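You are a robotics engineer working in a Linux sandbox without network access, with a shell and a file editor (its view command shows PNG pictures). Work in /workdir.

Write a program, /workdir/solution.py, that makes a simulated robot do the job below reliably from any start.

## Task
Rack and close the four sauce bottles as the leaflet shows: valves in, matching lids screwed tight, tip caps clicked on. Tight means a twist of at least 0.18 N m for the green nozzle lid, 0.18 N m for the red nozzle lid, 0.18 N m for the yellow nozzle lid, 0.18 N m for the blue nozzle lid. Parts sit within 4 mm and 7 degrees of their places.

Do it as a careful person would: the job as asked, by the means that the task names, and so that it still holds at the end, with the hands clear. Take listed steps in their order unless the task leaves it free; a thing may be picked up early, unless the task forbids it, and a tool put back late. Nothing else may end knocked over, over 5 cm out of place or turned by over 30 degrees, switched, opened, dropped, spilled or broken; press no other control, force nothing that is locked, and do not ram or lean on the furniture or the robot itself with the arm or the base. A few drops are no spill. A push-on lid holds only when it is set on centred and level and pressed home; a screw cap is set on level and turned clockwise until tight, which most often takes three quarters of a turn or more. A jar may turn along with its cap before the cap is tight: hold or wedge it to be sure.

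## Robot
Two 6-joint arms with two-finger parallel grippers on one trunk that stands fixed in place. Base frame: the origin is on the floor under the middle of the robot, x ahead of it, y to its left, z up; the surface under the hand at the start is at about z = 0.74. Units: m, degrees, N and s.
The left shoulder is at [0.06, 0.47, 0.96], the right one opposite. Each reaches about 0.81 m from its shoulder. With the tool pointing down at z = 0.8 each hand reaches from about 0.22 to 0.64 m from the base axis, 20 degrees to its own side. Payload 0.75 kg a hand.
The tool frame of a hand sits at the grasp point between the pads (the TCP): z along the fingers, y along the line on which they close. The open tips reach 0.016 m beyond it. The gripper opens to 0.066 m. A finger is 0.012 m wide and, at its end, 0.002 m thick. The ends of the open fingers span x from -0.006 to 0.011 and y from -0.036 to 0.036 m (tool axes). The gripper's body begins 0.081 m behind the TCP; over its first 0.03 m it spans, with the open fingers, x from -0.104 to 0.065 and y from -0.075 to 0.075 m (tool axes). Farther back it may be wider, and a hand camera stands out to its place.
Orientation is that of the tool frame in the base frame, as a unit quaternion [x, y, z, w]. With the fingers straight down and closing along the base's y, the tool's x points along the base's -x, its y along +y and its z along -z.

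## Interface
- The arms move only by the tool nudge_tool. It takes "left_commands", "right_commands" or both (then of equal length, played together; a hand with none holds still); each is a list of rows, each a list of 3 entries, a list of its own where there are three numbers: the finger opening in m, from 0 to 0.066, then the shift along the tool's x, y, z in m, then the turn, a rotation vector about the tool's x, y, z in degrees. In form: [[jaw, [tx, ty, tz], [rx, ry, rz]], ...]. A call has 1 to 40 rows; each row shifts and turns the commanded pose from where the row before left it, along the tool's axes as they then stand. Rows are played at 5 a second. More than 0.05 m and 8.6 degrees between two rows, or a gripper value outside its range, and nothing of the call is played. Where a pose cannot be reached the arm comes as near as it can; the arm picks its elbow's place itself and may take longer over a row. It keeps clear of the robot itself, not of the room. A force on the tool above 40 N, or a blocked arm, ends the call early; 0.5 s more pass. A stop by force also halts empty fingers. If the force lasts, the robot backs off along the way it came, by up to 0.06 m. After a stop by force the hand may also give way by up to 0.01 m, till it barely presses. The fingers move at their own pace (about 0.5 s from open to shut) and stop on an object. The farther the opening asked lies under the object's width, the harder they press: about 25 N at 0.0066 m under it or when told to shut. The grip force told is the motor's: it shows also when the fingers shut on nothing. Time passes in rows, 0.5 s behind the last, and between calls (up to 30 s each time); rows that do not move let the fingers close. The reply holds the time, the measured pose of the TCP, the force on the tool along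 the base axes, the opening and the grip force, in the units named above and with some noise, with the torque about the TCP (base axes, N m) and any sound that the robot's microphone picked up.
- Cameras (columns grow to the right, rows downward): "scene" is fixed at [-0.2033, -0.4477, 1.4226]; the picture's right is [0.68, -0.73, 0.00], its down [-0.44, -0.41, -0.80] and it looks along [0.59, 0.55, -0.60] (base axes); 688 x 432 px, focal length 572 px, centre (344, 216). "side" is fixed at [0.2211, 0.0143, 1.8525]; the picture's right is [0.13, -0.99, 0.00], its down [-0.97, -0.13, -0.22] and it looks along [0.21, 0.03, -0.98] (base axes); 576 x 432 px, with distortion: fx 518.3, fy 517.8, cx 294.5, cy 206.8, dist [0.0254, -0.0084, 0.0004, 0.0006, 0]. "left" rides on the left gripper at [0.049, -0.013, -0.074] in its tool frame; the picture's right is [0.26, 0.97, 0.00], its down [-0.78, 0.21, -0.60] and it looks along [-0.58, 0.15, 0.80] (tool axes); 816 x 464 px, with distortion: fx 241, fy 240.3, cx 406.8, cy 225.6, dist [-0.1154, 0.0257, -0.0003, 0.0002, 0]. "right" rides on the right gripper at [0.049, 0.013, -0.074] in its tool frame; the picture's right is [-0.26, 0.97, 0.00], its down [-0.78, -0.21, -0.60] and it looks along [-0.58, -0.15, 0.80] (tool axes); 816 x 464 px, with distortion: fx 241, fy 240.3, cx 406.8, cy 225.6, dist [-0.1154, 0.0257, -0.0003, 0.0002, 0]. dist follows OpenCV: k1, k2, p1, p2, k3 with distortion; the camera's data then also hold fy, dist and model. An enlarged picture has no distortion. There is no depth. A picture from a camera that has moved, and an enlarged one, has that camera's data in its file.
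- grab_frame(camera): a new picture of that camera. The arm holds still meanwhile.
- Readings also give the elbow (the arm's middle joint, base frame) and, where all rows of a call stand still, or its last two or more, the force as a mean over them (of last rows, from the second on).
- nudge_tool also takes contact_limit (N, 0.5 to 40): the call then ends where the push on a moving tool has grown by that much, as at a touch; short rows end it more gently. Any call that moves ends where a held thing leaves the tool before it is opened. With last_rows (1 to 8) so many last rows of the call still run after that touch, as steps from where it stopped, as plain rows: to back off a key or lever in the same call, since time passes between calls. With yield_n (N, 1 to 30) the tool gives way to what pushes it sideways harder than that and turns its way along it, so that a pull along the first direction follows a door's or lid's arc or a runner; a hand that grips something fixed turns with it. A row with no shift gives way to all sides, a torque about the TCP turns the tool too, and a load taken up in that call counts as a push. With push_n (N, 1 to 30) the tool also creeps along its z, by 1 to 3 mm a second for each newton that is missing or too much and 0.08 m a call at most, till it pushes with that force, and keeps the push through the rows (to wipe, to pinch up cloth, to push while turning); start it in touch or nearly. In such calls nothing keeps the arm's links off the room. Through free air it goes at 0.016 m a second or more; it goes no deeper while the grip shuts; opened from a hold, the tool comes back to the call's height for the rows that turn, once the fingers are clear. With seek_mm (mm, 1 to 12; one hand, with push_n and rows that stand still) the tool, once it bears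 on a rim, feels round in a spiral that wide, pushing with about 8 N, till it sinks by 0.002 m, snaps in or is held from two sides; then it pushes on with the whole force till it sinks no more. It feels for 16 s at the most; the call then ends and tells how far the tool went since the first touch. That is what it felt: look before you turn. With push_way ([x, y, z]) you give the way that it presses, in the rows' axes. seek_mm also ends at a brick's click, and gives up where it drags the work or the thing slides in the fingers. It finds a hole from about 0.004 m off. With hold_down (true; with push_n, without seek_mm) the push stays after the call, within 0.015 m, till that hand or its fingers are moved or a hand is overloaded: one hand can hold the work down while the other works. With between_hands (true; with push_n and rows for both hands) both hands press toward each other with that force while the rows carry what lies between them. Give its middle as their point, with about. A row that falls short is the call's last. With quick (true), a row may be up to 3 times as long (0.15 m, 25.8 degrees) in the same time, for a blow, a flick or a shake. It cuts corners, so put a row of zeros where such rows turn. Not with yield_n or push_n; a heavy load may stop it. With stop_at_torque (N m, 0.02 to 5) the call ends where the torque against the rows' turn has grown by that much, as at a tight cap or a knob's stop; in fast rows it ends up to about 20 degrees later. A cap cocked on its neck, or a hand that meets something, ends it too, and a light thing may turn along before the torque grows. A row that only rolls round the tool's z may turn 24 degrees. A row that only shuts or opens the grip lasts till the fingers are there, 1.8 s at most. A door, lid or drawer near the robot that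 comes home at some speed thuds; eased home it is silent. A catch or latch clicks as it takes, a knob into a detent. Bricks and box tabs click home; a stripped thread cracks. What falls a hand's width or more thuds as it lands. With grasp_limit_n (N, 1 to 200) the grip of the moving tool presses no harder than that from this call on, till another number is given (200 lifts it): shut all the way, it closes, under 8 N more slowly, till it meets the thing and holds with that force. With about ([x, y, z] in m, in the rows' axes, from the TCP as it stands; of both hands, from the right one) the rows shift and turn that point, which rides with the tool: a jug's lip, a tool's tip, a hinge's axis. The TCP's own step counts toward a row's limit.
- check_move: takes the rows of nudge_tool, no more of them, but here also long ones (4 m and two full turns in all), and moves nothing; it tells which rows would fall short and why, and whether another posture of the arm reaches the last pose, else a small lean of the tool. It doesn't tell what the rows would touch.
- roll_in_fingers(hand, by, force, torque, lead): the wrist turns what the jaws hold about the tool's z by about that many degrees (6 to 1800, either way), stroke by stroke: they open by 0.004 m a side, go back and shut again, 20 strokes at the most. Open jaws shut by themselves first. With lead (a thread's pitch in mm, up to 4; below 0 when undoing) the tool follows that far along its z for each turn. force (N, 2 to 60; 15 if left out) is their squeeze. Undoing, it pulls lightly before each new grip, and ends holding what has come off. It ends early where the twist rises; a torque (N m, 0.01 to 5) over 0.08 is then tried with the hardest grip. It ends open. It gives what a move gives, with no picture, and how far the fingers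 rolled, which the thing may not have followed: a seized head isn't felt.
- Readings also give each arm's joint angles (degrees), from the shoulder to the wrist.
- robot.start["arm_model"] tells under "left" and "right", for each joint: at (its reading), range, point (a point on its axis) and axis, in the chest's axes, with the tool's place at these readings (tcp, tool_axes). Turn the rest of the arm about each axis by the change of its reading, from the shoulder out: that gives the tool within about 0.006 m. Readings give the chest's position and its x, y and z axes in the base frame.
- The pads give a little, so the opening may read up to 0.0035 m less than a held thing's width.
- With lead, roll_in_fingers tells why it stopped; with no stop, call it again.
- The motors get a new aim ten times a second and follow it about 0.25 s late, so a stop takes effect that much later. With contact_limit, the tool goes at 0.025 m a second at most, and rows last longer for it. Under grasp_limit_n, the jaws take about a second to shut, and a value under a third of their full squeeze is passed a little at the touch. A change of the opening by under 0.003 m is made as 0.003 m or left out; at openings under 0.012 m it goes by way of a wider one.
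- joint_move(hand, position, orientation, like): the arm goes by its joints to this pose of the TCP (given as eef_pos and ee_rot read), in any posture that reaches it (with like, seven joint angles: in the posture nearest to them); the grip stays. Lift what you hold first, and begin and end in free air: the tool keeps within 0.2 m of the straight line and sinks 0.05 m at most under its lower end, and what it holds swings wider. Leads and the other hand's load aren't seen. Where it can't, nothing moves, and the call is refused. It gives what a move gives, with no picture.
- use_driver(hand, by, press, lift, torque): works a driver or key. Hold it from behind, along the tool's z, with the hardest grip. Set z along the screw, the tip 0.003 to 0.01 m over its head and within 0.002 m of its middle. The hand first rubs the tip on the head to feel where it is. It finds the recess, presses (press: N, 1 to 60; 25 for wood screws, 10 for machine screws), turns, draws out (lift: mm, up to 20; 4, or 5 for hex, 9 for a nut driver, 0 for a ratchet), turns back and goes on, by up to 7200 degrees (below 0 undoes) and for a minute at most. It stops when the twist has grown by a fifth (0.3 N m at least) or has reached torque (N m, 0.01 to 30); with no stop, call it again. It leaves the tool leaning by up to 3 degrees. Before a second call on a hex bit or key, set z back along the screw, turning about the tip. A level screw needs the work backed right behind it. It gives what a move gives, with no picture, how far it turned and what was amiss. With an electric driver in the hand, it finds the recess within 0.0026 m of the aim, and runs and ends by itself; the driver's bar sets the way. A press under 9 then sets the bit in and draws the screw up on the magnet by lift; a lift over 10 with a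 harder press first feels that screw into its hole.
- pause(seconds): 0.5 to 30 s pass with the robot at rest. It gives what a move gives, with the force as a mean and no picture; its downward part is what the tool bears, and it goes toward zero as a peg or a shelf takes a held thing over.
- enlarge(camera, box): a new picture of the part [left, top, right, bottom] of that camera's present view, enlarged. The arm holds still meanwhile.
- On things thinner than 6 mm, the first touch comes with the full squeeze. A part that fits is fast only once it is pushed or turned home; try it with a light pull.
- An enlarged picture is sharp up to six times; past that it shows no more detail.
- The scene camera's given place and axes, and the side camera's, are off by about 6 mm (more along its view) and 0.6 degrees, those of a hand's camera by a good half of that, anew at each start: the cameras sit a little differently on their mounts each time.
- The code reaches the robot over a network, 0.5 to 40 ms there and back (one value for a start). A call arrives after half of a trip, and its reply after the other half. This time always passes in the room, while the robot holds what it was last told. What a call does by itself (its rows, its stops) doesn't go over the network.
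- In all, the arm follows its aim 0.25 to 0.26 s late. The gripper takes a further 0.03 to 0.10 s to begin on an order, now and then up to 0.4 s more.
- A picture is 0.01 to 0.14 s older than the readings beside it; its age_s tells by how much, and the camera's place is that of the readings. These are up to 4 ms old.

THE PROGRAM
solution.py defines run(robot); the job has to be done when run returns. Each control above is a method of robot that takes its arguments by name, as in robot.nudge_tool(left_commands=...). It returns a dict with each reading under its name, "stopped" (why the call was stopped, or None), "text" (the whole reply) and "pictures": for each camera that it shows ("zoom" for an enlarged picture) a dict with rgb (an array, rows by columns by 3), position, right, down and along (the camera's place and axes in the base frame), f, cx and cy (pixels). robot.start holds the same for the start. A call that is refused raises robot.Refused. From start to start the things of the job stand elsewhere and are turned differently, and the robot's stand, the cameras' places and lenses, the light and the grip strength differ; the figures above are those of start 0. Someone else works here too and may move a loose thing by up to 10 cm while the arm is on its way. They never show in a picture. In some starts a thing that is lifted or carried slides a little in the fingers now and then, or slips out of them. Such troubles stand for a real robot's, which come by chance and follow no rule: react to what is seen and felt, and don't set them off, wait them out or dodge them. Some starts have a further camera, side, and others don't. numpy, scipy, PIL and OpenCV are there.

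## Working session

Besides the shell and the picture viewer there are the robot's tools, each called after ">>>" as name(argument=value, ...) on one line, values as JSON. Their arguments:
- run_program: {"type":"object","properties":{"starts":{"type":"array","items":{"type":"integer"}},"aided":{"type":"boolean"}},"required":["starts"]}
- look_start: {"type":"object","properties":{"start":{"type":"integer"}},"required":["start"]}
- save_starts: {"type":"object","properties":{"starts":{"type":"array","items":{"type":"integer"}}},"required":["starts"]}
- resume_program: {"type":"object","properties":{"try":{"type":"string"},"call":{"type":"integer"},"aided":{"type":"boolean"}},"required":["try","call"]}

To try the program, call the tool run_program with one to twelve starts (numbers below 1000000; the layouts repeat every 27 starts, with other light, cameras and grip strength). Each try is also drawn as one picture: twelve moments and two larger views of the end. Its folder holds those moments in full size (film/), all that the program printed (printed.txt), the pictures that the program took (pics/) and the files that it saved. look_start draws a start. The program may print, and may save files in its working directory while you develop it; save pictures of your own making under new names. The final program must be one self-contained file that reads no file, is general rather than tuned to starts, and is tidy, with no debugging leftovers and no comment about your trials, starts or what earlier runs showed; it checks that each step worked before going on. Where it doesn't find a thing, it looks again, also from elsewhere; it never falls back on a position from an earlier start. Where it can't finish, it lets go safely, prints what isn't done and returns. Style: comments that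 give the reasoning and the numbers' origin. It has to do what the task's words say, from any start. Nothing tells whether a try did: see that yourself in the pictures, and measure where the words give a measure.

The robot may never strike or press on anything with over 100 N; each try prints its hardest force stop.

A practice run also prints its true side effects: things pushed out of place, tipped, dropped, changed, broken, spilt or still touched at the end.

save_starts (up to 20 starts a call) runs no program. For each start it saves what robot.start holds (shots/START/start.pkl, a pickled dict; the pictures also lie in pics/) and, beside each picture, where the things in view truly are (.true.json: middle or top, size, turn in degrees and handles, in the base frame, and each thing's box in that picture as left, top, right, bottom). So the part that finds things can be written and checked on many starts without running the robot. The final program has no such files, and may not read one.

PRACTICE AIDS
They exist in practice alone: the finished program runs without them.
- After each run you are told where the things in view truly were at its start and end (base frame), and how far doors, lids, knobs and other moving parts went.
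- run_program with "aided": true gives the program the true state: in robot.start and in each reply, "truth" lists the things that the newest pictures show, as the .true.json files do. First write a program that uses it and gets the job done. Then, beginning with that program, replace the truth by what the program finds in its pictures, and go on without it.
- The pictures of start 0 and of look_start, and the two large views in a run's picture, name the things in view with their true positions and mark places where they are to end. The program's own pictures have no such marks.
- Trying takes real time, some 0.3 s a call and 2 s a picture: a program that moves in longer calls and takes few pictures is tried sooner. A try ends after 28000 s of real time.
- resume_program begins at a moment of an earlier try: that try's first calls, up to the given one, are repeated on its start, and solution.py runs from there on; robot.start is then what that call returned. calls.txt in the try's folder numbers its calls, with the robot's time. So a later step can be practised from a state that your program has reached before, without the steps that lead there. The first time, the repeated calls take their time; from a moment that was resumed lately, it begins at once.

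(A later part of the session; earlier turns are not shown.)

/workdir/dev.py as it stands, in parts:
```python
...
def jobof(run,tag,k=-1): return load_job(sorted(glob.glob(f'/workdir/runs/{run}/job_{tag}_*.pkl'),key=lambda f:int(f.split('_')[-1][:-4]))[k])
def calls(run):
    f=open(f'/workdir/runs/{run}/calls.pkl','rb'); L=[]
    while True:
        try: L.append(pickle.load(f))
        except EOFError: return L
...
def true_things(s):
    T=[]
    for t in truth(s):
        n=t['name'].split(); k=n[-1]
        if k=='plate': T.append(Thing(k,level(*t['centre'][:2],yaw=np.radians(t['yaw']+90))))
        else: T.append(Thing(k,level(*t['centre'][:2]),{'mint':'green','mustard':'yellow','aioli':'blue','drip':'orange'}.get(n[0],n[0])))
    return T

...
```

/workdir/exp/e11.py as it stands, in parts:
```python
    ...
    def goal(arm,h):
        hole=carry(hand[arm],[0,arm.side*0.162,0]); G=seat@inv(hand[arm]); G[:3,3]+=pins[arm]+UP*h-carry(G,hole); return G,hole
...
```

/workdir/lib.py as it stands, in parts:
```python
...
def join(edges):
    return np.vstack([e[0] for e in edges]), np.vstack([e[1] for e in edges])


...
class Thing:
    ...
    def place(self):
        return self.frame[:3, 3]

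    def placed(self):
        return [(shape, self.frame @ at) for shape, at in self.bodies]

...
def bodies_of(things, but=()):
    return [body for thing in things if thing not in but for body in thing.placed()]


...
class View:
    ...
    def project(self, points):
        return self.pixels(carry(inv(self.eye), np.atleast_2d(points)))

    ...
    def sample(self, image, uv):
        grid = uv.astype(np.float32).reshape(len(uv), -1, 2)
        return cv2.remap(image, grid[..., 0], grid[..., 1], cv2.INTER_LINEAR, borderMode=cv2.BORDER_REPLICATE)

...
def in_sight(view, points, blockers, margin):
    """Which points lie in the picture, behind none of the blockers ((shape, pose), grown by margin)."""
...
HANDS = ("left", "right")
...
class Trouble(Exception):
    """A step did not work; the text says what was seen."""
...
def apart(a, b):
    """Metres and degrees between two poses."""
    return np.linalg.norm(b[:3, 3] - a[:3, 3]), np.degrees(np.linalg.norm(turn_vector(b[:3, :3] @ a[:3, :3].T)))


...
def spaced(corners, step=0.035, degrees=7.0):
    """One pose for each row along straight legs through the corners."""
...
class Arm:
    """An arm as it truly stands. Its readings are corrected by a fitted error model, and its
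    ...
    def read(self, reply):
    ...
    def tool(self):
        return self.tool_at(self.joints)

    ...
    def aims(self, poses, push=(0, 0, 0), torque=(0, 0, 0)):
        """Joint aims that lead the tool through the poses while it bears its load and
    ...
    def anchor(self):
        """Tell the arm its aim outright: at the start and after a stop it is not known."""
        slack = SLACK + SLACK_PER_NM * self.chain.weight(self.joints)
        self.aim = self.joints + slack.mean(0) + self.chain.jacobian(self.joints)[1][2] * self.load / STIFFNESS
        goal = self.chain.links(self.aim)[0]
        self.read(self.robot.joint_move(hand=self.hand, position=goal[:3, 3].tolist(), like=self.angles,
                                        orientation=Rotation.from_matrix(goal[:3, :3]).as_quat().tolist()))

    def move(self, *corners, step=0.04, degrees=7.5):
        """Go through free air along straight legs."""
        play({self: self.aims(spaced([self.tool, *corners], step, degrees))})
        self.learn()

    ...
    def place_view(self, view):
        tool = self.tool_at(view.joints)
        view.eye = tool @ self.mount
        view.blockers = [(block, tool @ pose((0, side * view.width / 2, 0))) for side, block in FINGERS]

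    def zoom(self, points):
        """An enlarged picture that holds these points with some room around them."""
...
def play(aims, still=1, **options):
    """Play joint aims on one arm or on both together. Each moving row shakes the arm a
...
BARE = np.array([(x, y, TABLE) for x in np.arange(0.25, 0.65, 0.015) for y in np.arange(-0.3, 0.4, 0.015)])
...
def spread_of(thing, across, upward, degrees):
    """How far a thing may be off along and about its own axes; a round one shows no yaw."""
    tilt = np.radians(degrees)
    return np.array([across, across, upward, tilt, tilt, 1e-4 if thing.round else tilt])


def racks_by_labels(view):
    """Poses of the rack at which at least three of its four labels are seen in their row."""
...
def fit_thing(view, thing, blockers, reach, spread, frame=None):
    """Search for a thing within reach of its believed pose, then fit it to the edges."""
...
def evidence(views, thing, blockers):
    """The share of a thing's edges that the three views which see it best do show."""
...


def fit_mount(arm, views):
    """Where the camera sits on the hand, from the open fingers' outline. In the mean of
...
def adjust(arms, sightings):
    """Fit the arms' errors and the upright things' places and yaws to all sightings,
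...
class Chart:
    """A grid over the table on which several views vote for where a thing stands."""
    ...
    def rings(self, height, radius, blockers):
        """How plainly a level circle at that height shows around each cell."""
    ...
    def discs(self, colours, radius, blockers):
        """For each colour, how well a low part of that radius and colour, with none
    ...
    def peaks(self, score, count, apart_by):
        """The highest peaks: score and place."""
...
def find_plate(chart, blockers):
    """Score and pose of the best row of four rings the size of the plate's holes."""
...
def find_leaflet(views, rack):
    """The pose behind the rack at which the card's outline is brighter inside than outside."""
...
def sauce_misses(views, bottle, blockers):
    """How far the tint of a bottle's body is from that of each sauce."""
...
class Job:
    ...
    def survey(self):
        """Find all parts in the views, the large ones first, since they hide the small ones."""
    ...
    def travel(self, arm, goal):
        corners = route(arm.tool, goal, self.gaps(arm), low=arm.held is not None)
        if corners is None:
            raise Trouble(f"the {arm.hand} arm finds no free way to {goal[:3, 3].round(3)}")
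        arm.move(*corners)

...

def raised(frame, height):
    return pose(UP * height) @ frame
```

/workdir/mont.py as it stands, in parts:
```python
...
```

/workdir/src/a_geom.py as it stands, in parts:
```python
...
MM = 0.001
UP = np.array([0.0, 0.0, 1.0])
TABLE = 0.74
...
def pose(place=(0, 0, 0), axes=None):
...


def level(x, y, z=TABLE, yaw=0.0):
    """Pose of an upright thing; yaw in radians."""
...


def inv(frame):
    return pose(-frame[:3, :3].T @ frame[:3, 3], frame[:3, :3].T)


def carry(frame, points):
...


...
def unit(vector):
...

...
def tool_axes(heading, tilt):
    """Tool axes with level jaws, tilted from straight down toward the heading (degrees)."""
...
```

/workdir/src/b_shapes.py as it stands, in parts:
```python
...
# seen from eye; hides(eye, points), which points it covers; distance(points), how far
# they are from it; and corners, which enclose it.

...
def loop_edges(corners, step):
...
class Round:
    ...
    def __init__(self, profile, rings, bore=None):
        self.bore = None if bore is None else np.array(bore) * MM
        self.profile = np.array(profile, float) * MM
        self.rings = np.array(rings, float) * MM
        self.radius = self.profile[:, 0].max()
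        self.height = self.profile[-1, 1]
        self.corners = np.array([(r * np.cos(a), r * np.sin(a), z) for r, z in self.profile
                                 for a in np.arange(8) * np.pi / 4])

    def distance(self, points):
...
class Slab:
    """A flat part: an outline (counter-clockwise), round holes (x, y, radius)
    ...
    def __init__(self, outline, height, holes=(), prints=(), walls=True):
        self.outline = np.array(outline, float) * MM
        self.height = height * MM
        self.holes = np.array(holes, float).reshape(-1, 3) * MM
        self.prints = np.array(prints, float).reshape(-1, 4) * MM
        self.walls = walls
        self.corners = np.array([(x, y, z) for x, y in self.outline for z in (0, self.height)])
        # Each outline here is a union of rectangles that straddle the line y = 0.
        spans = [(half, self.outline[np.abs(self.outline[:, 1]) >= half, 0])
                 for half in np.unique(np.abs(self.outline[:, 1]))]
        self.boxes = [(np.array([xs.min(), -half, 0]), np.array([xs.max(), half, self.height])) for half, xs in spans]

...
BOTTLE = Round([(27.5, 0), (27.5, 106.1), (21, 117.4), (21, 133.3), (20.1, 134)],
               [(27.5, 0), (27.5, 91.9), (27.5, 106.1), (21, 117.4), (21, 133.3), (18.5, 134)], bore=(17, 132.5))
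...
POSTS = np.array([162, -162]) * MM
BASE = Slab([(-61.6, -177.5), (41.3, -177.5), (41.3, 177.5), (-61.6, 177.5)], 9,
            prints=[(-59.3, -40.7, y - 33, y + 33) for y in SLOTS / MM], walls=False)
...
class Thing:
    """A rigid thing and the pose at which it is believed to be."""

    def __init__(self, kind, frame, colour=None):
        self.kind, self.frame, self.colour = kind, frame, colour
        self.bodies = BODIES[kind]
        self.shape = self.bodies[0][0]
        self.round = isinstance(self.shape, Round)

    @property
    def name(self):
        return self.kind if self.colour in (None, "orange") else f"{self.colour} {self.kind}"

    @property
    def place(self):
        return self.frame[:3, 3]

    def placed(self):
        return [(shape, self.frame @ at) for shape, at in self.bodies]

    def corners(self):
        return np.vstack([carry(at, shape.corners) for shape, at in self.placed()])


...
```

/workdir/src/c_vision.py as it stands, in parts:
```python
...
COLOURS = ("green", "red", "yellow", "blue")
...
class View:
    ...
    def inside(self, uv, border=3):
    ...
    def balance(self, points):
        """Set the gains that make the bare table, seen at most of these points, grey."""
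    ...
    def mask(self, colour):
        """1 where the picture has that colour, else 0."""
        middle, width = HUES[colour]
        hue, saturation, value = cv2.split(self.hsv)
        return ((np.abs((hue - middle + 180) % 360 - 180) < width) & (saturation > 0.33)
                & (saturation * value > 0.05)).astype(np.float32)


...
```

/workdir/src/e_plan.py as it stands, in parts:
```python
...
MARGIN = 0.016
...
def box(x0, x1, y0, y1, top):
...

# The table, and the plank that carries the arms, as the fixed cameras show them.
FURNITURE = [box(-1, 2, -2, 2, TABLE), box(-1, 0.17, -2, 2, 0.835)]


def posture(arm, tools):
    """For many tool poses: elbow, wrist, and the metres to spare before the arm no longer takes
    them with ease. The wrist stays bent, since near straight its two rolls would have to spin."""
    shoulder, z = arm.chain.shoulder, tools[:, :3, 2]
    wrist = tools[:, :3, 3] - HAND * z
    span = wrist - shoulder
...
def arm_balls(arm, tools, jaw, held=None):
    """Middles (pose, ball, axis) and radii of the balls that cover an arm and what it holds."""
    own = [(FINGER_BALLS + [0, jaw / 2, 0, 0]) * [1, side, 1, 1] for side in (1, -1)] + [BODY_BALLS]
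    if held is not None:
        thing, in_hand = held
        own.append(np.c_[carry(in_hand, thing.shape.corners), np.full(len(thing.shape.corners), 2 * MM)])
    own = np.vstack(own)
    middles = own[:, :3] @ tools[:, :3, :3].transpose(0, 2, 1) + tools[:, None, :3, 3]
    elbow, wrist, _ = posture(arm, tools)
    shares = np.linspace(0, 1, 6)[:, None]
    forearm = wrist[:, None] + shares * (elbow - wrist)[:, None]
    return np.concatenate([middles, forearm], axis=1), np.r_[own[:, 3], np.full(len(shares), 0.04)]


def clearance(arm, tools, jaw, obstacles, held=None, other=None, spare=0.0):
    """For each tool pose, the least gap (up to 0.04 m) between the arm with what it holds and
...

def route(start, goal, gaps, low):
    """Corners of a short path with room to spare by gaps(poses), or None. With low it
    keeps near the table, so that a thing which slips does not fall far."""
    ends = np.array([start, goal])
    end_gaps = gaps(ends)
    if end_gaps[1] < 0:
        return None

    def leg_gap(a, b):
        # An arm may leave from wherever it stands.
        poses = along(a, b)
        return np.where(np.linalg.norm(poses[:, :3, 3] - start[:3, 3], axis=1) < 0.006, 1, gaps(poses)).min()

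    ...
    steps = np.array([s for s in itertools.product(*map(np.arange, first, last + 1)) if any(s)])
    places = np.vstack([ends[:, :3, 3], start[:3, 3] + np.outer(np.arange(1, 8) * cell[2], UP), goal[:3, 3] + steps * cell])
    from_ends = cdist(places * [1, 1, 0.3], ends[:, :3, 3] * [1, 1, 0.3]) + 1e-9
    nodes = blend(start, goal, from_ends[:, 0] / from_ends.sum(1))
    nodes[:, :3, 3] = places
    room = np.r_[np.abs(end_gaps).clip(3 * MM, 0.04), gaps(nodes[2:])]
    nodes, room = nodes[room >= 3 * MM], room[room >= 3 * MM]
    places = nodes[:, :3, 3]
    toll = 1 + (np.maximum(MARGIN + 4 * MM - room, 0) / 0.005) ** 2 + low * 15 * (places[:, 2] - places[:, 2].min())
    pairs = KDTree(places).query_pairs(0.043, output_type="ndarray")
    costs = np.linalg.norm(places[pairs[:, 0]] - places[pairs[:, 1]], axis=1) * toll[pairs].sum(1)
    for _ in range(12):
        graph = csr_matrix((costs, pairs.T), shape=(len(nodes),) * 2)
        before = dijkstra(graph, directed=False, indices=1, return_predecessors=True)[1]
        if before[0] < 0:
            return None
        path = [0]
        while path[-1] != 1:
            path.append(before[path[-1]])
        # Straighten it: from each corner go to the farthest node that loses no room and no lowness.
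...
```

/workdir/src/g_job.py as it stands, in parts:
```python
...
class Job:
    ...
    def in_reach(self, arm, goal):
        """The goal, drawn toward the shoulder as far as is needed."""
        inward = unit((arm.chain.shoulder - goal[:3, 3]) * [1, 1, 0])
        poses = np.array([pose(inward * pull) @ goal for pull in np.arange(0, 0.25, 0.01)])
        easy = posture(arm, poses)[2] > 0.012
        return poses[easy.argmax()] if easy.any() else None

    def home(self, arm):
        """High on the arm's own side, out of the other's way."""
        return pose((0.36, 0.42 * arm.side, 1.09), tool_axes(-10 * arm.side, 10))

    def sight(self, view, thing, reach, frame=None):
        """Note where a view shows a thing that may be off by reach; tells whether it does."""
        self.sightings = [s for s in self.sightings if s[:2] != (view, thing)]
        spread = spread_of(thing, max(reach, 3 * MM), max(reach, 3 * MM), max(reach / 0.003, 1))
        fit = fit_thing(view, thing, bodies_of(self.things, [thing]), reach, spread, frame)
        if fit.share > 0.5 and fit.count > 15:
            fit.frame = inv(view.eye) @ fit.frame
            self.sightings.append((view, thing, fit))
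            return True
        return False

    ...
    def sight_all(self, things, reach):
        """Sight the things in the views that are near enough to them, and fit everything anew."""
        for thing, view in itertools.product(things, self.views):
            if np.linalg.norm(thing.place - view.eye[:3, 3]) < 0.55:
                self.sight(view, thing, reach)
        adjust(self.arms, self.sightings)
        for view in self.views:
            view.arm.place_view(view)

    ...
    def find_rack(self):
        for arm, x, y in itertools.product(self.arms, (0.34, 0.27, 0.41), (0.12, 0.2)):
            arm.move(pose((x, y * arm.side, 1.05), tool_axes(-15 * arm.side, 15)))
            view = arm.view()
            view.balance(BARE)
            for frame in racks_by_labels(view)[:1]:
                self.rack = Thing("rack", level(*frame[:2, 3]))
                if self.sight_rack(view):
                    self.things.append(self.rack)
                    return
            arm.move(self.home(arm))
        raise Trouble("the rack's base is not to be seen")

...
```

View /workdir/v/m12.jpg

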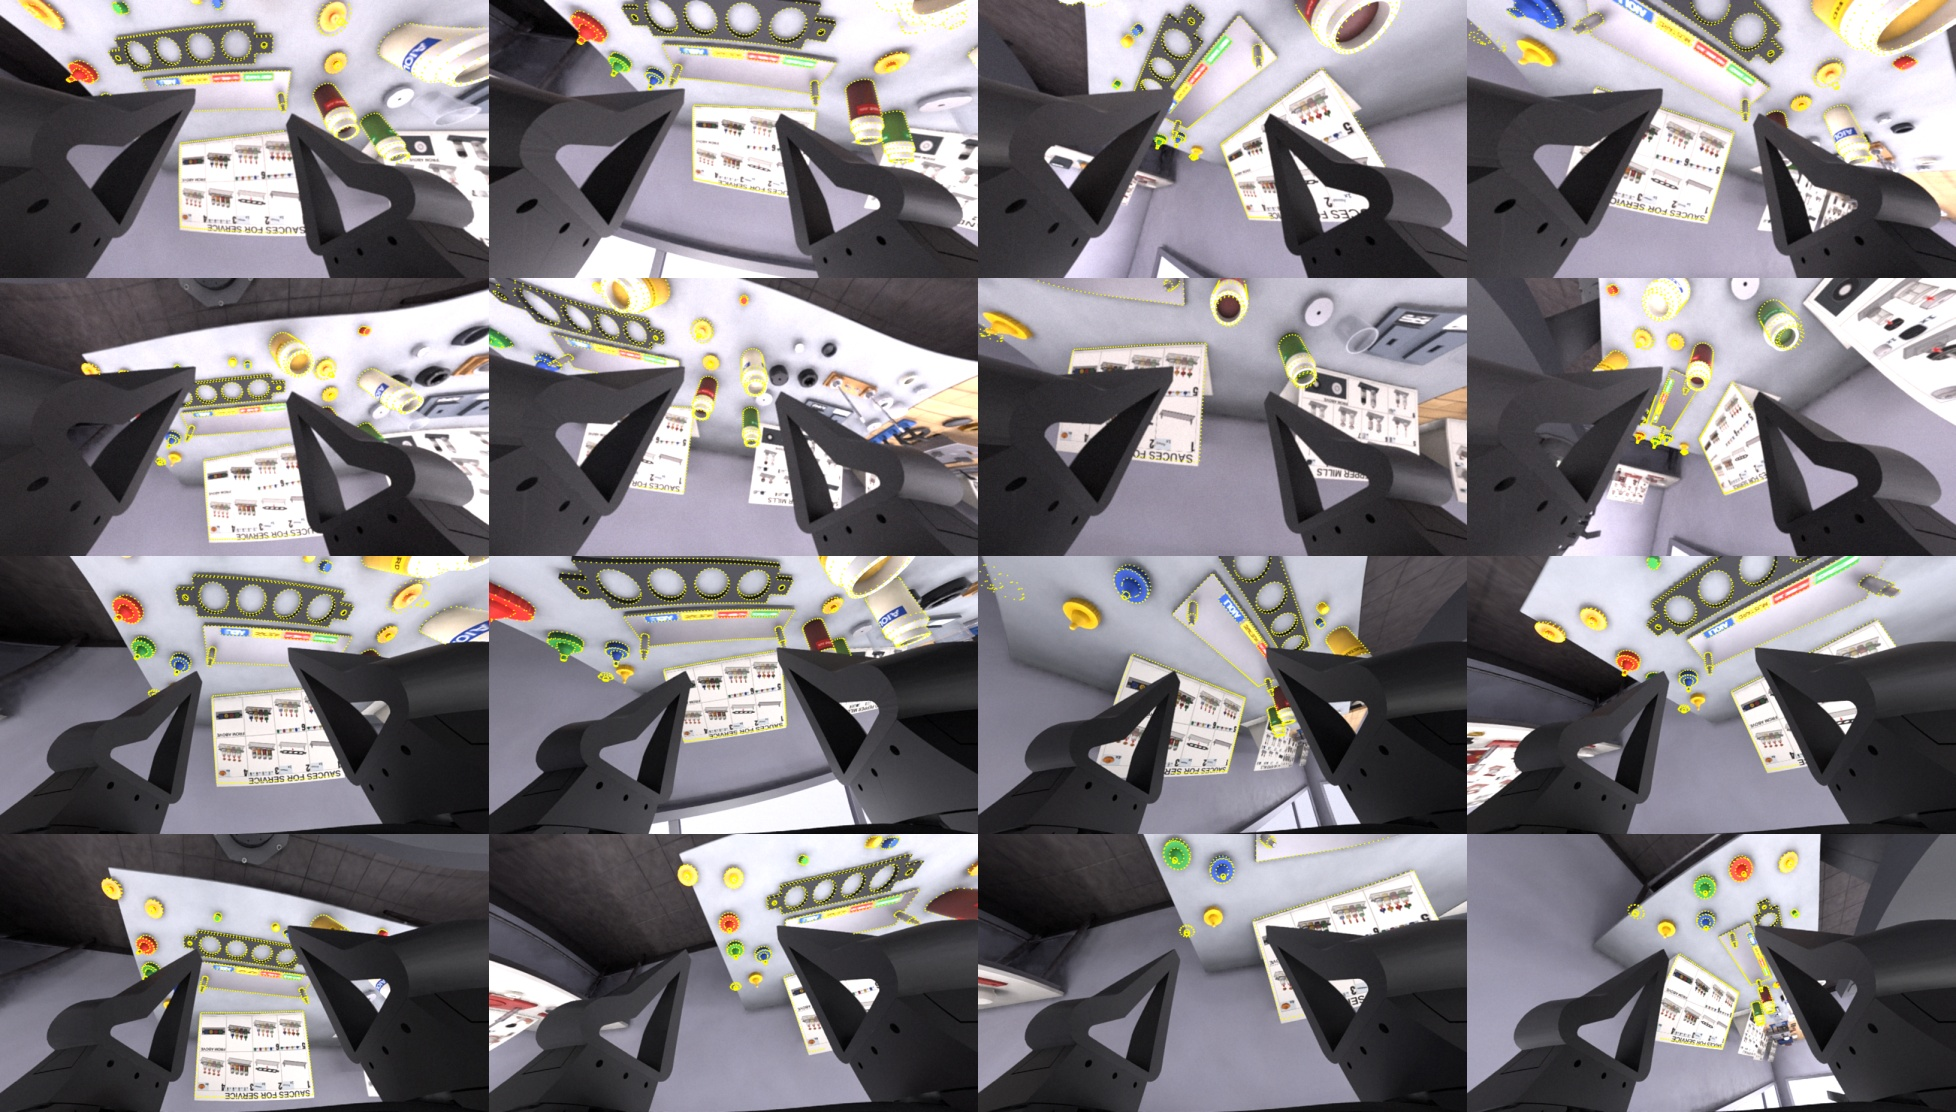

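```bash
cd /workdir; cat > t43.py <<'E'
from dev import *
import sys,time,lib,pickle
lib.log=lambda *a:0
for s in map(int,sys.argv[1:]):
    job=jobof(f'031_start{s}','views'); job.survey(); T=true_things(s)
    A=np.array([[*t.place[:2]] for t in T if t.kind=='bottle' or t.kind=='lid' and t.colour!='yellow']); B=np.array([[u.place[:2] for u in job.things if u.name==t.name][0] for t in T if t.kind=='bottle' or t.kind=='lid' and t.colour!='yellow'])
    M,_=cv2.estimateAffinePartial2D(A*1000,B*1000,ransacReprojThreshold=20); M[:,:2]/=np.linalg.norm(M[:,0]); M[:,2]=(B-A@M[:,:2].T).mean(0)
    for t in T: t.frame[:2,3]=M@np.r_[t.place[:2],1]
    errs=sorted(round(1000*min(np.linalg.norm((u.place-t.place)[:2]) for u in job.things if u.name==t.name or u.kind==t.kind=='plate'),1) for t in T)
    pickle.dump([(t.kind,t.colour,t.frame) for t in T],open(f'/tmp/true{s}.pkl','wb'))
    out={}
    for t in T:
        if t.kind in('plate','bottle') or t.colour in('green','blue'): continue
        P=np.array([(r*np.cos(a),r*np.sin(a),{'lid':.0178,'valve':.011,'cap':.012}[t.kind]) for r in np.array([.3,.6,.8])*t.shape.radius for a in np.arange(8)*.785])+t.place
        for v in job.views:
            if np.linalg.norm(v.eye[:3,3]-t.place)>0.42: continue
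            ok=in_sight(v,P,v.blockers+bodies_of(T,[t])+job.leaflet.placed(),0.004)
            if ok.sum()>15:
                h=v.sample(v.hsv,v.project(P[ok]))[:,0]; h[:,0]=(h[:,0]+60)%360-60; out.setdefault(t.colour,[]).append([*np.median(h,0),np.median(v.sample(v.smooth,v.project(P[ok]))[:,0,0])])
    print(s,'err med/3rd/max',errs[8],errs[-3],errs[-1],' | '.join(f'{c} h{np.percentile(np.array(o)[:,0],[0,50,100]).round().astype(int).tolist()} s{np.array(o)[:,1].min():.2f} R{np.percentile(np.array(o)[:,3],[50,100]).round().astype(int).tolist()}' for c,o in sorted(out.items())))
E
export OMP_NUM_THREADS=1; python3 t43.py 2 4 5 7 9 22 > /tmp/a.txt & python3 t43.py 10 12 14 15 20 > /tmp/b.txt; wait; cat /tmp/a.txt /tmp/b.txt
```

```text
2 err med/3rd/max 0.7 1.0 3.4 orange h[24, 26, 27] s0.65 R[185, 216] | red h[1, 1, 1] s0.62 R[144, 165] | yellow h[42, 42, 43] s0.71 R[172, 220]
4 err med/3rd/max 0.7 1.2 1.5 orange h[24, 27, 27] s0.63 R[205, 244] | red h[1, 2, 2] s0.63 R[157, 179] | yellow h[43, 43, 44] s0.69 R[184, 232]
5 err med/3rd/max 1.3 2.4 3.5 orange h[24, 27, 28] s0.63 R[173, 200] | red h[1, 2, 2] s0.62 R[155, 174] | yellow h[42, 43, 44] s0.64 R[194, 212]
7 err med/3rd/max 0.8 1.3 2.0 orange h[26, 27, 27] s0.64 R[198, 234] | red h[1, 2, 2] s0.60 R[130, 160] | yellow h[42, 43, 43] s0.64 R[208, 223]
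9 err med/3rd/max 0.6 0.9 1.1 orange h[25, 27, 27] s0.64 R[216, 248] | red h[2, 2, 2] s0.64 R[163, 172] | yellow h[42, 44, 45] s0.73 R[223, 248]
22 err med/3rd/max 1.3 2.4 3.9 orange h[24, 26, 27] s0.64 R[204, 248] | red h[2, 2, 2] s0.54 R[171, 194] | yellow h[43, 44, 51] s0.67 R[234, 252]
10 err med/3rd/max 1.0 2.6 4.0 orange h[25, 26, 30] s0.66 R[211, 253] | red h[1, 2, 3] s0.66 R[187, 210] | yellow h[43, 44, 44] s0.69 R[200, 247]
12 err med/3rd/max 2.1 7.5 614.0 orange h[33, 38, 44] s0.56 R[253, 254] | red h[2, 2, 2] s0.66 R[230, 248] | yellow h[44, 51, 61] s0.55 R[248, 254]
14 err med/3rd/max 0.7 1.4 2.5 orange h[27, 31, 41] s0.56 R[253, 254] | red h[1, 2, 2] s0.64 R[149, 205] | yellow h[44, 44, 53] s0.63 R[229, 253]
15 err med/3rd/max 1.2 2.8 331.1 orange h[25, 32, 45] s0.48 R[252, 254] | red h[1, 2, 3] s0.66 R[210, 242] | yellow h[51, 57, 70] s0.46 R[253, 254]
20 err med/3rd/max 1.0 1.7 2.1 orange h[26, 28, 29] s0.64 R[222, 249] | red h[2, 2, 2] s0.62 R[178, 195] | yellow h[43, 44, 45] s0.68 R[234, 247]
```

```bash
cd /workdir; grep -E ' h |above seat|shut|down' runs/029_start1/dev.txt | cut -c1-175 | sed 's/np.float64//g' | head -70; python3 -c "
from dev import *
L=calls('029_start1'); print(L[60][1],L[60][3]['text'])"
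```

```text
[316] shut right tool [518.7, -215.1, 777.8] F [-5.0, -1.93, 3.92] M [0.02, 0.13, 0.14] w 24.2 sq 32.7 lead [0.04, -0.39, -0.42, 0.1, -0.02, 0.24]
[332] down [1.3, -0.8, -0.3]
[333] shut [1.7, 0.1, 0.4] 0.024
[334] h 100.0 -0.7 [1.8, -0.4, 0.4] [-1.6, -0.1, -0.5] [0.1, 1.1, 12.1] -0.12 0.024 [] (-29.0, -10.0) 0.904
[335] h 20.0 -0.0 [0.7, -0.4, -0.6] [0.9, 1.0, 0.4] [-0.7, -3.6, 13.7] 0.1 0.0239 [] (-30.0, -88.0) 0.903
[341] down [0.3, -0.4, 0.1]
[342] shut [-0.5, 0.2, 0.6] 0.0244
[342] above seat 5.386
[344] h 100.0 -0.1 [-0.5, -0.4, 0.5] [-1.6, 0.1, -0.3] [6.7, 5.0, 13.5] 0.06 0.0242 [] (-31.0, -88.0) 0.903
[345] h 20.0 -0.2 [0.3, -0.4, -0.5] [0.5, 0.5, 0.7] [-2.6, -5.1, 14.1] 0.09 0.0242 [] (-32.0, -168.0) 0.902
[351] down [1.3, -0.7, -0.3]
[352] shut [0.7, -0.0, 0.4] 0.0246
[352] above seat 4.8013
[354] h 100.0 -0.5 [0.5, -0.5, 0.5] [-1.4, -0.1, -0.7] [-3.9, -1.8, 12.0] -0.16 0.0246 [] (-32.0, -168.0) 0.902
[355] h 20.0 -0.3 [-0.5, -0.1, -0.6] [0.6, 0.5, 0.4] [-3.8, -6.9, 15.6] 0.07 0.0242 [] (-32.0, 112.0) 0.901
[361] down [1.2, -0.7, -0.2]
[362] shut [0.2, 0.3, -0.1] 0.0245
[362] above seat 3.7361
[364] h 100.0 -0.3 [0.0, -0.1, 0.0] [-1.7, 0.1, -0.4] [6.2, 3.5, 12.7] 0.09 0.0245 [] (-33.0, 112.0) 0.901
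[365] h 20.0 -0.4 [1.0, -0.3, -1.0] [0.5, 0.6, 0.4] [-3.2, -5.0, 14.6] 0.13 0.0242 [] (-33.0, 33.0) 0.9
[371] down [1.3, -0.9, -0.1]
[372] shut [0.3, -0.1, -0.1] 0.0242
[372] above seat 2.8542
[374] h 100.0 0.3 [0.0, -0.6, -0.3] [-1.4, -0.0, -0.4] [0.7, 0.5, 13.2] 0.07 0.0242 [] (-33.0, 32.0) 0.9
[375] h 20.0 -0.3 [-0.0, -0.6, -0.9] [0.6, 0.6, 0.4] [-4.5, -6.9, 15.5] 0.1 0.0241 [] (-34.0, -48.0) 0.899
[381] down [1.2, 0.3, -0.4]
[382] shut [-0.4, 0.7, -0.5] 0.0253
[382] above seat 2.3015
[384] h 100.0 0.1 [-0.6, 0.5, -0.5] [-1.6, 0.0, -0.6] [0.0, 0.2, 14.2] 0.12 0.0253 [] (-34.0, -49.0) 0.899
[385] h 20.0 -0.7 [0.8, -0.3, -1.3] [0.4, 0.4, 0.2] [-2.5, -4.7, 13.8] 0.08 0.025 [] (-35.0, -130.0) 0.898
[391] down [0.3, 0.9, -0.4]
[392] shut [0.3, 1.0, -0.1] 0.025
[392] above seat 1.2192
[394] h 100.0 -0.4 [0.1, 0.6, -0.0] [-3.4, 0.5, -0.9] [4.6, 4.6, 31.1] -0.07 0.025 [] (-35.0, -131.0) 0.898
[395] h 80.0 1.3 [-1.0, -1.3, 0.2] [-2.1, 0.3, 0.1] [10.3, 8.6, 26.2] 0.12 0.025 [] (-36.0, -148.0) 0.898
[396] h 60.0 0.9 [-0.6, -1.6, -0.3] [-1.1, 1.1, 0.6] [10.7, 7.8, 24.3] 0.05 0.0248 [] (-36.0, -168.0) 0.898
[397] h 40.0 -0.3 [-0.6, -2.2, -0.5] [0.5, 1.9, -0.1] [-5.4, -7.3, 27.9] 0.03 0.0248 [] (-36.0, 172.0) 0.898
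[398] h 20.0 -0.6 [0.9, -4.0, -1.3] [1.4, 1.1, 1.1] [-3.5, -9.5, 29.5] 0.29 0.0242 [] (-43.0, 164.0) 0.897
[404] down [-0.4, 1.4, -0.4]
[405] shut [0.4, 2.4, 0.1] 0.0242
[405] above seat 0.3411
[407] h 100.0 0.1 [0.4, 1.8, 0.0] [-3.3, 0.6, -0.5] [9.4, 7.6, 31.8] 0.02 0.0242 [] (-45.0, 164.0) 0.897
[408] h 80.0 2.8 [-1.9, 0.1, 0.4] [-2.0, 0.4, 1.8] [12.0, 10.5, 24.8] 0.35 0.0244 [] (-60.0, 163.0) 0.898
[409] h 60.0 2.4 [-0.8, -0.0, 0.1] [-1.0, 0.7, 2.3] [13.2, 10.8, 22.1] 0.39 0.0244 [] (-80.0, 163.0) 0.898
[410] h 40.0 0.8 [-0.3, -0.0, -0.1] [0.7, 1.6, 1.1] [-2.9, -6.2, 28.5] 0.4 0.0247 [] (-100.0, 163.0) 0.898
[411] h 20.0 0.2 [-0.0, -0.6, -0.4] [1.3, 0.9, 2.0] [1.2, -2.8, 28.2] 0.36 0.0248 [] (-119.0, 162.0) 0.897
[417] down [2.2, -0.5, -0.2]
[418] shut [1.5, -0.0, 0.6] 0.0242
[418] above seat 0.4121
[420] h 100.0 -0.5 [2.0, -0.8, 0.6] [-3.4, 0.7, -0.4] [5.7, 4.5, 32.2] 0.03 0.0242 [] (-118.0, 162.0) 0.897
[421] h 80.0 1.5 [0.9, -3.8, 0.3] [-1.8, 0.7, 0.8] [10.5, 6.7, 25.8] 0.36 0.0239 [] (-129.0, 162.0) 0.897
[422] h 60.0 1.3 [-0.1, -3.6, 0.3] [-1.0, 1.2, 1.4] [8.7, 4.6, 25.2] 0.35 0.024 [] (-149.0, 162.0) 0.897
[423] h 40.0 -0.3 [0.3, -2.9, -0.1] [0.7, 1.7, 0.0] [-7.0, -10.9, 29.6] 0.26 0.0242 [] (-169.0, 161.0) 0.897
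[424] h 20.0 -0.5 [-1.4, -2.6, -0.4] [1.8, 0.8, 0.7] [-7.7, -11.3, 32.1] 0.29 0.0239 [] (175.0, 162.0) 0.897
[430] down [-1.4, 1.6, -0.2]
[431] shut [-0.8, 1.9, 0.3] 0.0245
[431] above seat 0.5116
[433] h 100.0 0.2 [-1.0, 1.3, 0.2] [-3.5, 0.4, -0.3] [3.6, 5.1, 30.5] -0.02 0.0245 [] (171.0, 161.0) 0.897
[434] h 80.0 1.8 [-1.9, -0.2, 0.3] [-2.1, 1.0, 0.9] [11.4, 8.7, 25.3] 0.3 0.0246 [] (153.0, 161.0) 0.898
[435] h 60.0 2.1 [-1.1, -0.3, 0.0] [-1.0, 1.0, 2.0] [13.1, 8.3, 24.2] 0.47 0.0246 [] (133.0, 161.0) 0.897
[436] h 40.0 0.6 [0.3, -0.7, -0.3] [0.6, 2.2, 1.0] [-2.6, -4.1, 28.3] 0.39 0.0248 [] (113.0, 161.0) 0.897
[437] h 20.0 -0.1 [-0.5, -1.6, -0.6] [1.4, 0.7, 1.6] [-3.3, -8.3, 29.5] 0.35 0.0248 [] (93.0, 160.0) 0.897
[443] down [1.5, 0.3, -0.3]
[444] shut [0.9, 1.0, 0.6] 0.0247
[444] above seat 0.4511
nudge_tool clock: 519.3
left_eef_pos: [0.3564, 0.4148, 1.0952]
left_ee_rot: [0.088, 0.991, -0.028, 0.094]
left_contact_force: [0.6, 0.4, -0.7]
left_moment: [0.03, 0.01, -0.01]
left_width: 0.0325
left_gripper_force: 0.1
left_joint angles: [8.9, -17.8, 0.0, 102.6, 2.5, 84.3, -1.2]
left_elbow: [0.0251, 0.475, 1.2639]
right_eef_pos: [0.465, -0.0777, 0.9062]
right_ee_rot: [0.734, -0.593, -0.255, -0.21]
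right_contact_force: [-1.7, -2.5, 7.5]
right_moment: [-0.08, -0.09, -0.01]
right_width: 0.0403
right_gripper_force: 0.4
right_joint angles: [32.2, 36.4, 0.0, 73.8, 41.6, 61.5, -87.9]
right_elbow: [0.2513, -0.3499, 1.166]
right joints allow a turn about the tool's z of: [260.0, -80.0]
chest position: [-0.0002, 0.0001, 0.9601]
chest axes: [[1.0, 0.0, 0.0001], [0.0, 1.0, 0.0], [-0.0001, 0.0, 1.0]]
```

```bash
cd /workdir; cp -r src src_old; python3 - <<'E'
import re
def sub(path,a,b,cnt=1):
    s=open(path).read(); assert s.count(a)>=1,(path,a); open(path,'w').write(s.replace(a,b,cnt))
# shapes: skins
sub('src/b_shapes.py','''        self.corners = np.array([(r * np.cos(a), r * np.sin(a), z) for r, z in self.profile
                                 for a in np.arange(8) * np.pi / 4])
''','''        self.corners = self.circles(self.profile)
        heights = np.linspace(0, self.height, int(self.height / 0.02) + 2)
        self.skin = np.vstack([(0, 0, 0), self.circles([self.profile[self.profile[:, 0].argmax()]]),
                               self.circles(zip(np.interp(heights, *self.profile.T[::-1]), heights))])

    @staticmethod
    def circles(sections):
        return np.array([(r * np.cos(a), r * np.sin(a), z) for r, z in sections for a in np.arange(8) * np.pi / 4])
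''')
sub('src/b_shapes.py','''        self.corners = np.array([(x, y, z) for x, y in self.outline for z in (0, self.height)])
''','''        self.corners = np.array([(x, y, z) for x, y in self.outline for z in (0, self.height)])
        self.skin = np.vstack([self.corners, join(loop_edges(self.corners[::2], 0.015))[0]])
''')
sub('src/a_geom.py','''# they are from it; and corners, which enclose it.''','''# they are from it; and corners, which enclose it. A part's skin dots its outside.''')
sub('src/b_shapes.py','''    """A rigid thing and the pose at which it is believed to be."""

    def __init__(self, kind, frame, colour=None):
        self.kind, self.frame, self.colour = kind, frame, colour
''','''    """A rigid thing, the pose at which it is believed to be, and the thing that it has been set on."""

    def __init__(self, kind, frame, colour=None):
        self.kind, self.frame, self.colour = kind, frame, colour
        self.on, self.done = None, False
''')
sub('src/b_shapes.py','''        return self.frame[:3, 3]

''','''        return self.frame[:3, 3]

    def at(self, frame):
        """A stand-in for the thing at another pose."""
        return Thing(self.kind, frame, self.colour)

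''')
sub('src/b_shapes.py','Slab([(-61.6, -177.5), (41.3, -177.5), (41.3, 177.5), (-61.6, 177.5)], 9,','Slab([(-61.6, -177.5), (41.3, -177.5), (41.3, 177.5), (-61.6, 177.5)], 9,')
# colours
sub('src/c_vision.py','''        return ((np.abs((hue - middle + 180) % 360 - 180) < width) & (saturation > 0.33)
                & (saturation * value > 0.05)).astype(np.float32)''','''        off = (hue - middle + 180) % 360 - 180
        # Where bright light clips the red, orange looks yellow and yellow looks greenish.
        beyond = 25 * (self.smooth[..., 0] > 245) if colour in ("orange", "yellow") else 0
        return ((-width < off) & (off < width + beyond) & (saturation > 0.33)
                & (saturation * value > 0.05)).astype(np.float32)''')
sub('src/e_plan.py','''np.c_[carry(in_hand, thing.shape.corners), np.full(len(thing.shape.corners), 2 * MM)]''','''np.c_[carry(in_hand, thing.shape.skin), np.full(len(thing.shape.skin), 1 * MM)]''')
sub('src/e_plan.py','''

# The table, and the plank that carries the arms, as the fixed cameras show them.
FURNITURE = [box(-1, 2, -2, 2, TABLE), box(-1, 0.17, -2, 2, 0.835)]
''','''

# The table, and the plank that carries the arms, as the fixed cameras show them.
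FURNITURE = [box(-1, 2, -2, 2, TABLE), box(-1, 0.17, -2, 2, 0.835)]
# The other kit on the table, from the rack's middle: its low parts, its tall ones, its leaflet.
NEIGHBOURS = [box(-0.28, 0.4, 0.43, 1.2, 0.79), box(-0.28, 0.4, 0.52, 1.2, 0.88), box(0.11, 0.4, 0.485, 1.2, 1.0)]
# The table's front and right edges from the rack's middle.
EDGES = np.array([-0.28, -0.385])
''')
sub('src/e_plan.py','''def route(start, goal, gaps, low):
    """Corners of a short path with room to spare by gaps(poses), or None. With low it
    keeps near the table, so that a thing which slips does not fall far."""
    ends = np.array([start, goal])
''','''def route(start, goal, gaps, edges=None):
    """Corners of a short path with room to spare by gaps(poses), or None. Given the table's
    edges it keeps low and within them, so that a thing which slips does not fall far."""
    ends, low = np.array([start, goal]), edges is not None
''')
sub('src/e_plan.py','''    toll = 1 + (np.maximum(MARGIN + 4 * MM - room, 0) / 0.005) ** 2 + low * 15 * (places[:, 2] - places[:, 2].min())
''','''    toll = 1 + (np.maximum(MARGIN + 4 * MM - room, 0) / 0.005) ** 2
    if low:
        toll += 15 * (places[:, 2] - places[:, 2].min()) + 40 * np.maximum(edges + 0.07 - places[:, :2], 0).max(1)
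''')
E
cat > src/g_bench.py <<'E'


# ------------------------------------------------------------------ the bench

KINDS = ("plate", "bottle", "valve", "lid", "cap")
# Where each arm looks from: x and y from the rack's middle (y toward its own side), height,
# heading (toward its own side) and tilt. The poses differ in every joint, so that the
# pictures tell the joints' errors apart, and together they cover that half of the table.
LOOKOUTS = [(-0.13, 0.10, 0.99, -20, 12), (-0.17, 0.02, 0.96, -15, 35), (-0.16, 0.15, 0.95, -50, 45),
            (-0.06, 0.18, 0.97, -65, 22), (-0.10, 0.03, 0.96, 15, 20), (-0.24, 0.05, 1.02, -25, 0),
            (-0.22, 0.30, 1.04, 0, 10), (0.0, 0.27, 1.04, -5, 18), (-0.03, 0.40, 1.06, -75, 15)]
# More of them, steeply from above, for a part that the others do not show.
OVERHEADS = [(x, y, 1.0, heading, 10) for x, y, heading in (
    (-0.2, 0.0, -60), (-0.2, 0.15, 0), (-0.2, 0.33, -90), (-0.08, 0.3, 40), (0.05, 0.25, -20),
    (0.14, 0.33, -60), (-0.02, 0.12, -40), (-0.12, 0.2, -110))]
# The least share of its edges that far views must show of a part; a cap is only a few pixels wide.
PLAIN = {"bottle": 0.4, "valve": 0.35, "lid": 0.45, "cap": 0.2}
# A near picture shows half or more of the edges of a part that is there, a third of one that is not.
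SEEN = 0.4


class Bench:
    """The arms, what is known of the things on the table, and the looking that it comes from."""

    def __init__(self, robot):
        self.arms = [Arm(robot, hand) for hand in HANDS]
        self.plate = Thing("plate", pose())
        self.parts = [self.plate] + [Thing(kind, pose(), "orange" if kind == "valve" else colour)
                                     for kind in KINDS[1:] for colour in COLOURS]
        # The things whose places are known, and those that a glance has wrongly taken for gone.
        self.things, self.trusted = [], {}
        self.furniture = FURNITURE
        self.sightings = []
        self.rack = self.leaflet = None

    def lost(self):
        return [part for part in self.parts if part not in self.things]

    def loose(self):
        held = [arm.held for arm in self.arms]
        return [part for part in self.parts if part in self.things and part.on is None and part not in held]

    def lose(self, *parts):
        self.things = [thing for thing in self.things if thing not in parts]
        for part in parts:
            part.on, part.done = None, False

    def bodies(self, but=()):
        for arm in self.arms:
            if arm.held:
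                arm.held.frame = arm.tool @ arm.in_hand
        return bodies_of(self.things, but)

    # Getting about.

    def other(self, arm):
        return self.arms[1 - self.arms.index(arm)]

    def in_reach(self, arm, goal):
        """The goal, drawn toward the shoulder as far as is needed."""
        inward = unit((arm.chain.shoulder - goal[:3, 3]) * [1, 1, 0])
        poses = np.array([pose(inward * pull) @ goal for pull in np.arange(0, 0.25, 0.01)])
        return poses[(posture(arm, poses)[2] > 0.012).argmax()]

    def home(self, arm):
        """High on the arm's own side, out of the other's way."""
        return pose((0.36, 0.42 * arm.side, 1.09), tool_axes(-10 * arm.side, 10))

    def gaps(self, arm):
        """A function that tells the arm's clearance at poses."""
        obstacles = self.bodies([arm.held]) + self.furniture
        held = (arm.held, arm.in_hand) if arm.held else None
        return lambda poses: clearance(arm, poses, arm.jaw or arm.width, obstacles, held, self.other(arm))

    def travel(self, arm, goal):
        corners = route(arm.tool, goal, self.gaps(arm), self.rack.place[:2] + EDGES if arm.held else None)
        if corners is None:
            raise Trouble(f"the {arm.hand} arm finds no free way to {goal[:3, 3].round(3)}")
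        arm.move(*corners)
        if apart(arm.tool, goal)[0] > 0.015:
            raise Trouble(f"the {arm.hand} arm did not get to {goal[:3, 3].round(3)}")

    def rise(self, arm, least=0.0):
        """Go straight up, by at least so much, until the hand is clear of all things."""
        poses = np.array([raised(arm.tool, lift) for lift in np.arange(least, least + 0.09, 0.005)])
        best = np.minimum(self.gaps(arm)(poses), 0.01).argmax()
        if best or least:
            arm.move(self.in_reach(arm, poses[best]) if posture(arm, poses)[2][best] < 0 else poses[best], step=0.02)

    def park(self, arm):
        if apart(arm.tool, self.home(arm))[0] > 0.03:
            self.travel(arm, self.home(arm))

    # Looking from afar.

    def sight(self, view, thing, reach, frame=None):
        """Note where a view shows a thing that may be off by reach; tells whether it does."""
        self.sightings = [s for s in self.sightings if s[:2] != (view, thing)]
        spread = spread_of(thing, max(reach, 3 * MM), max(reach, 3 * MM), max(reach / 0.003, 1))
        fit = fit_thing(view, thing, self.bodies([thing]), reach, spread, frame)
        if fit.share > 0.5 and fit.count > 15:
            fit.frame = inv(view.eye) @ fit.frame
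            self.sightings.append((view, thing, fit))
            return True
        return False

    def sight_rack(self, view):
        return any(self.sight(view, self.rack, 0.012, frame) for frame in racks_by_labels(view)[:1])

    def sight_all(self, views, things, reach):
        """Sight the things in the views that are near enough to them, and fit everything anew."""
        for thing, view in itertools.product(things, views):
            if np.linalg.norm(thing.place - view.eye[:3, 3]) < 0.55:
                self.sight(view, thing, reach)
        adjust(self.arms, self.sightings)
        for view in views:
            view.arm.place_view(view)

    def find_rack(self):
        for arm, x, y in itertools.product(self.arms, (0.34, 0.27, 0.41), (0.12, 0.2)):
            arm.move(self.in_reach(arm, pose((x, y * arm.side, 1.05), tool_axes(-15 * arm.side, 15))))
            view = arm.view()
            view.balance(BARE)
            for frame in racks_by_labels(view)[:1]:
                self.rack = Thing("rack", level(*frame[:2, 3]))
                if self.sight_rack(view):
                    self.things.append(self.rack)
                    return
            arm.move(self.home(arm))
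        raise Trouble("the rack's base is not to be seen")

    def look_around(self, arm, lookouts):
        """Yield the arm's views from those lookouts that it can get to."""
        self.park(self.other(arm))
        for x, y, z, heading, tilt in lookouts:
            place = (max(self.rack.place[0] + x, 0.27), self.rack.place[1] + y * arm.side, z)
            goals = np.array([self.in_reach(arm, pose(place + UP * lift, tool_axes(heading * arm.side, tilt)))
                              for lift in (0, 0.03, 0.06)])
            free = self.gaps(arm)(goals) > 0.03
            if free.any():
                # Before the leaflet is found, the straight legs between the lookouts are the safe ones.
                self.travel(arm, goals[free.argmax()]) if self.leaflet else arm.move(goals[free.argmax()])
                yield arm.view()

    def chart(self, views):
        return Chart(views, self.rack.place[:2] + (0.01, 0.03), (0.31, 0.45))

    def detect(self, chart, kind):
        """Place the lost parts of a kind where the chart's views show them; gives those found."""
        wanted = [part for part in self.lost() if part.kind == kind]
        if not wanted:
            return []
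        if kind == "plate":
            score, self.plate.frame = find_plate(chart, self.bodies())
            # The row of holes scores about 0.65.
            self.things += wanted * (score > 0.4)
        elif kind == "bottle":
            rims = chart.rings(BOTTLE.height, 19.5 * MM, self.leaflet.placed())
            # Rim and outline together score over 1.1 for a bottle and under 0.9 for anything else.
            found = [part for vote, share, part in self.candidates(chart, rims, wanted[0], 8) if vote + share > 0.98]
            found = found[:len(wanted)]
            misses = [sauce_misses(chart.views, bottle, self.bodies() + bodies_of(found, [bottle])) for bottle in found]
            for part, bottle in zip(min(itertools.permutations(wanted, len(found)), key=lambda order: sum(
                    miss[COLOURS.index(part.colour)] for miss, part in zip(misses, order))), found):
                part.frame = bottle.frame
                self.things.append(part)
        else:
            for colour, votes in chart.discs({part.colour for part in wanted}, wanted[0].shape.radius, self.bodies()).items():
                own = [part for part in wanted if part.colour == colour]
                found = [part for vote, _, part in self.candidates(chart, votes, own[0], len(own) + 4) if vote > 0.35]
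                for part, seen in zip(own, found):
                    part.frame = seen.frame
                    self.things.append(part)
        return [part for part in wanted if part in self.things]

    def candidates(self, chart, votes, like, count):
        """Vote, share of edges seen, and a stand-in, for the peaks where such a part may stand; best first."""
        found = []
        for vote, place in chart.peaks(votes, count, like.shape.radius + 0.02):
            part = like.at(level(*place))
            taken = [np.linalg.norm((thing.place - place)[:2]) < thing.shape.radius for thing in self.things if thing.round]
            if vote > 0.2 and not any(taken):
                found.append((vote, evidence(chart.views, part, self.bodies()), part))
        return sorted((entry for entry in found if entry[1] > PLAIN[like.kind]), key=lambda entry: -entry[0] * (entry[1] + 0.2))

    def survey(self):
        """Find the rack, calibrate the arms on it, and then on each further thing that is found."""
        for arm in self.arms:
            arm.anchor()
        play({arm: arm.aims(spaced([arm.tool, self.in_reach(arm, raised(arm.tool, max(0, 1.05 - arm.tool[2, 3]))),
                                    self.home(arm)])) for arm in self.arms})
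        self.find_rack()
        views = []
        for arm in self.arms:
            own = []
            for view in self.look_around(arm, LOOKOUTS):
                own.append(view)
                view.balance(BARE)
                if self.sight_rack(view):
                    adjust(self.arms, self.sightings)
            arm.move(self.home(arm))
            arm.picture.gains = np.median([view.gains for view in own], axis=0)
            fit_mount(arm, own)
            adjust(self.arms, self.sightings)
            views += own
        self.take_stock(views)

    def take_stock(self, views):
        """Find all things in the views, the large ones first, since they hide the small ones."""
        self.sight_all(views, [self.rack], 0.008)
        chart = self.chart(views)
        self.sight_all(views, [self.rack] + self.detect(chart, "plate"), 0.005)
        self.leaflet = Thing("leaflet", find_leaflet(views, self.rack))
        self.things.append(self.leaflet)
        self.sight_all(views, self.detect(chart, "bottle"), 0.004)
        for kind in ("lid", "valve", "cap"):
            self.sight_all(views, self.detect(chart, kind), 0)
        self.furniture = FURNITURE + [(block, pose(self.rack.place * [1, 1, 0])) for block, _ in NEIGHBOURS]

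    def seek(self):
        """Look for the lost parts, first with the arm on whose side they were, then from elsewhere."""
        before = {part: part.place.copy() for part in self.lost()}
        side = sum(place[1] - self.rack.place[1] for place in before.values())
        views = []
        for lookouts, arm in itertools.product((LOOKOUTS, OVERHEADS), sorted(self.arms, key=lambda arm: -arm.side * side)):
            if self.lost():
                views += self.look_around(arm, lookouts)
                for kind in ("plate", "bottle", "lid", "valve", "cap"):
                    self.detect(self.chart(views), kind)
        self.trusted.update({part: place for part, place in before.items() if np.linalg.norm(part.place - place) < 0.01})

    # Looking from near by.

    def look(self, arm, thing, reach, spread, points=None, view=None):
        """Fit a thing as this arm sees it now, in an enlarged picture of it or of some points of it."""
        self.bodies()
        points = thing.corners() if points is None else points
        view = view or arm.zoom(np.vstack([points + shift for shift in reach * np.r_[np.eye(3), -np.eye(3)]]))
        return fit_thing(view, thing, self.bodies([thing]), reach, spread)

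    def locate(self, arm, part, reach, view=None):
        """Correct the place of a part that stands upright; one that is not seen there is lost."""
        for reach, view in ((reach, view), (0.012, None)):
            fit = self.look(arm, part, reach, spread_of(part, reach, 3 * MM, 0.4), view=view)
            if fit.share > SEEN:
                part.frame = level(*fit.frame[:3, 3])
                return
        self.lose(part)
        raise Trouble(f"the {part.name} is not seen where it was")

    def gone(self, view, part):
        """Whether a view that has a clear sight of a loose part's place shows it empty."""
        shape, blockers = part.shape, self.bodies([part])
        points = carry(part.frame, shape.skin * [0.4, 0.4, 0.6] if part.round else shape.skin)
        clear = in_sight(view, points, view.blockers + blockers, 4 * MM) & view.inside(view.project(points), 20)
        if clear.mean() < 0.7 or np.linalg.norm(part.place - view.eye[:3, 3]) > 0.36:
            return False
        if part.kind in ("bottle", "plate"):
            return fit_thing(view, part, blockers, 5 * MM, spread_of(part, 5 * MM, 3 * MM, 1)).share < 0.3
        return view.sample(view.mask(part.colour), view.project(points[clear])).mean() < 0.2

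    def glance(self, arm):
        """A wide picture, in which the loose parts nearby must still be where they were."""
        view = arm.view()
        gone = [part for part in self.loose()
                if np.linalg.norm(part.place - self.trusted.get(part, 0)) > 0.01 and self.gone(view, part)]
        if gone:
            self.lose(*gone)
            raise Trouble("no longer where it was: " + ", ".join(part.name for part in gone))
        return view
E
rm src/g_job.py; cat >> src/a_geom.py <<'E'
E
python3 - <<'E'
s=open('/workdir/src/a_geom.py').read()
s=s.replace('''def inv(frame):''','''def raised(frame, height):
    return pose(UP * height) @ frame


def inv(frame):''',1)
open('/workdir/src/a_geom.py','w').write(s)
E
tail -5 src/a_geom.py
```

```text
    """Tool axes with level jaws, tilted from straight down toward the heading (degrees)."""
    a, t = np.radians([heading, tilt])
    z = np.array([np.sin(t) * np.cos(a), np.sin(t) * np.sin(a), -np.cos(t)])
    y = np.array([-np.sin(a), np.cos(a), 0.0])
    return np.column_stack([np.cross(y, z), y, z])Traceback (most recent call last):
  File "<stdin>", line 20, in <module>
  File "<stdin>", line 3, in sub
AssertionError: ('src/a_geom.py', '# they are from it; and corners, which enclose it.')
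```

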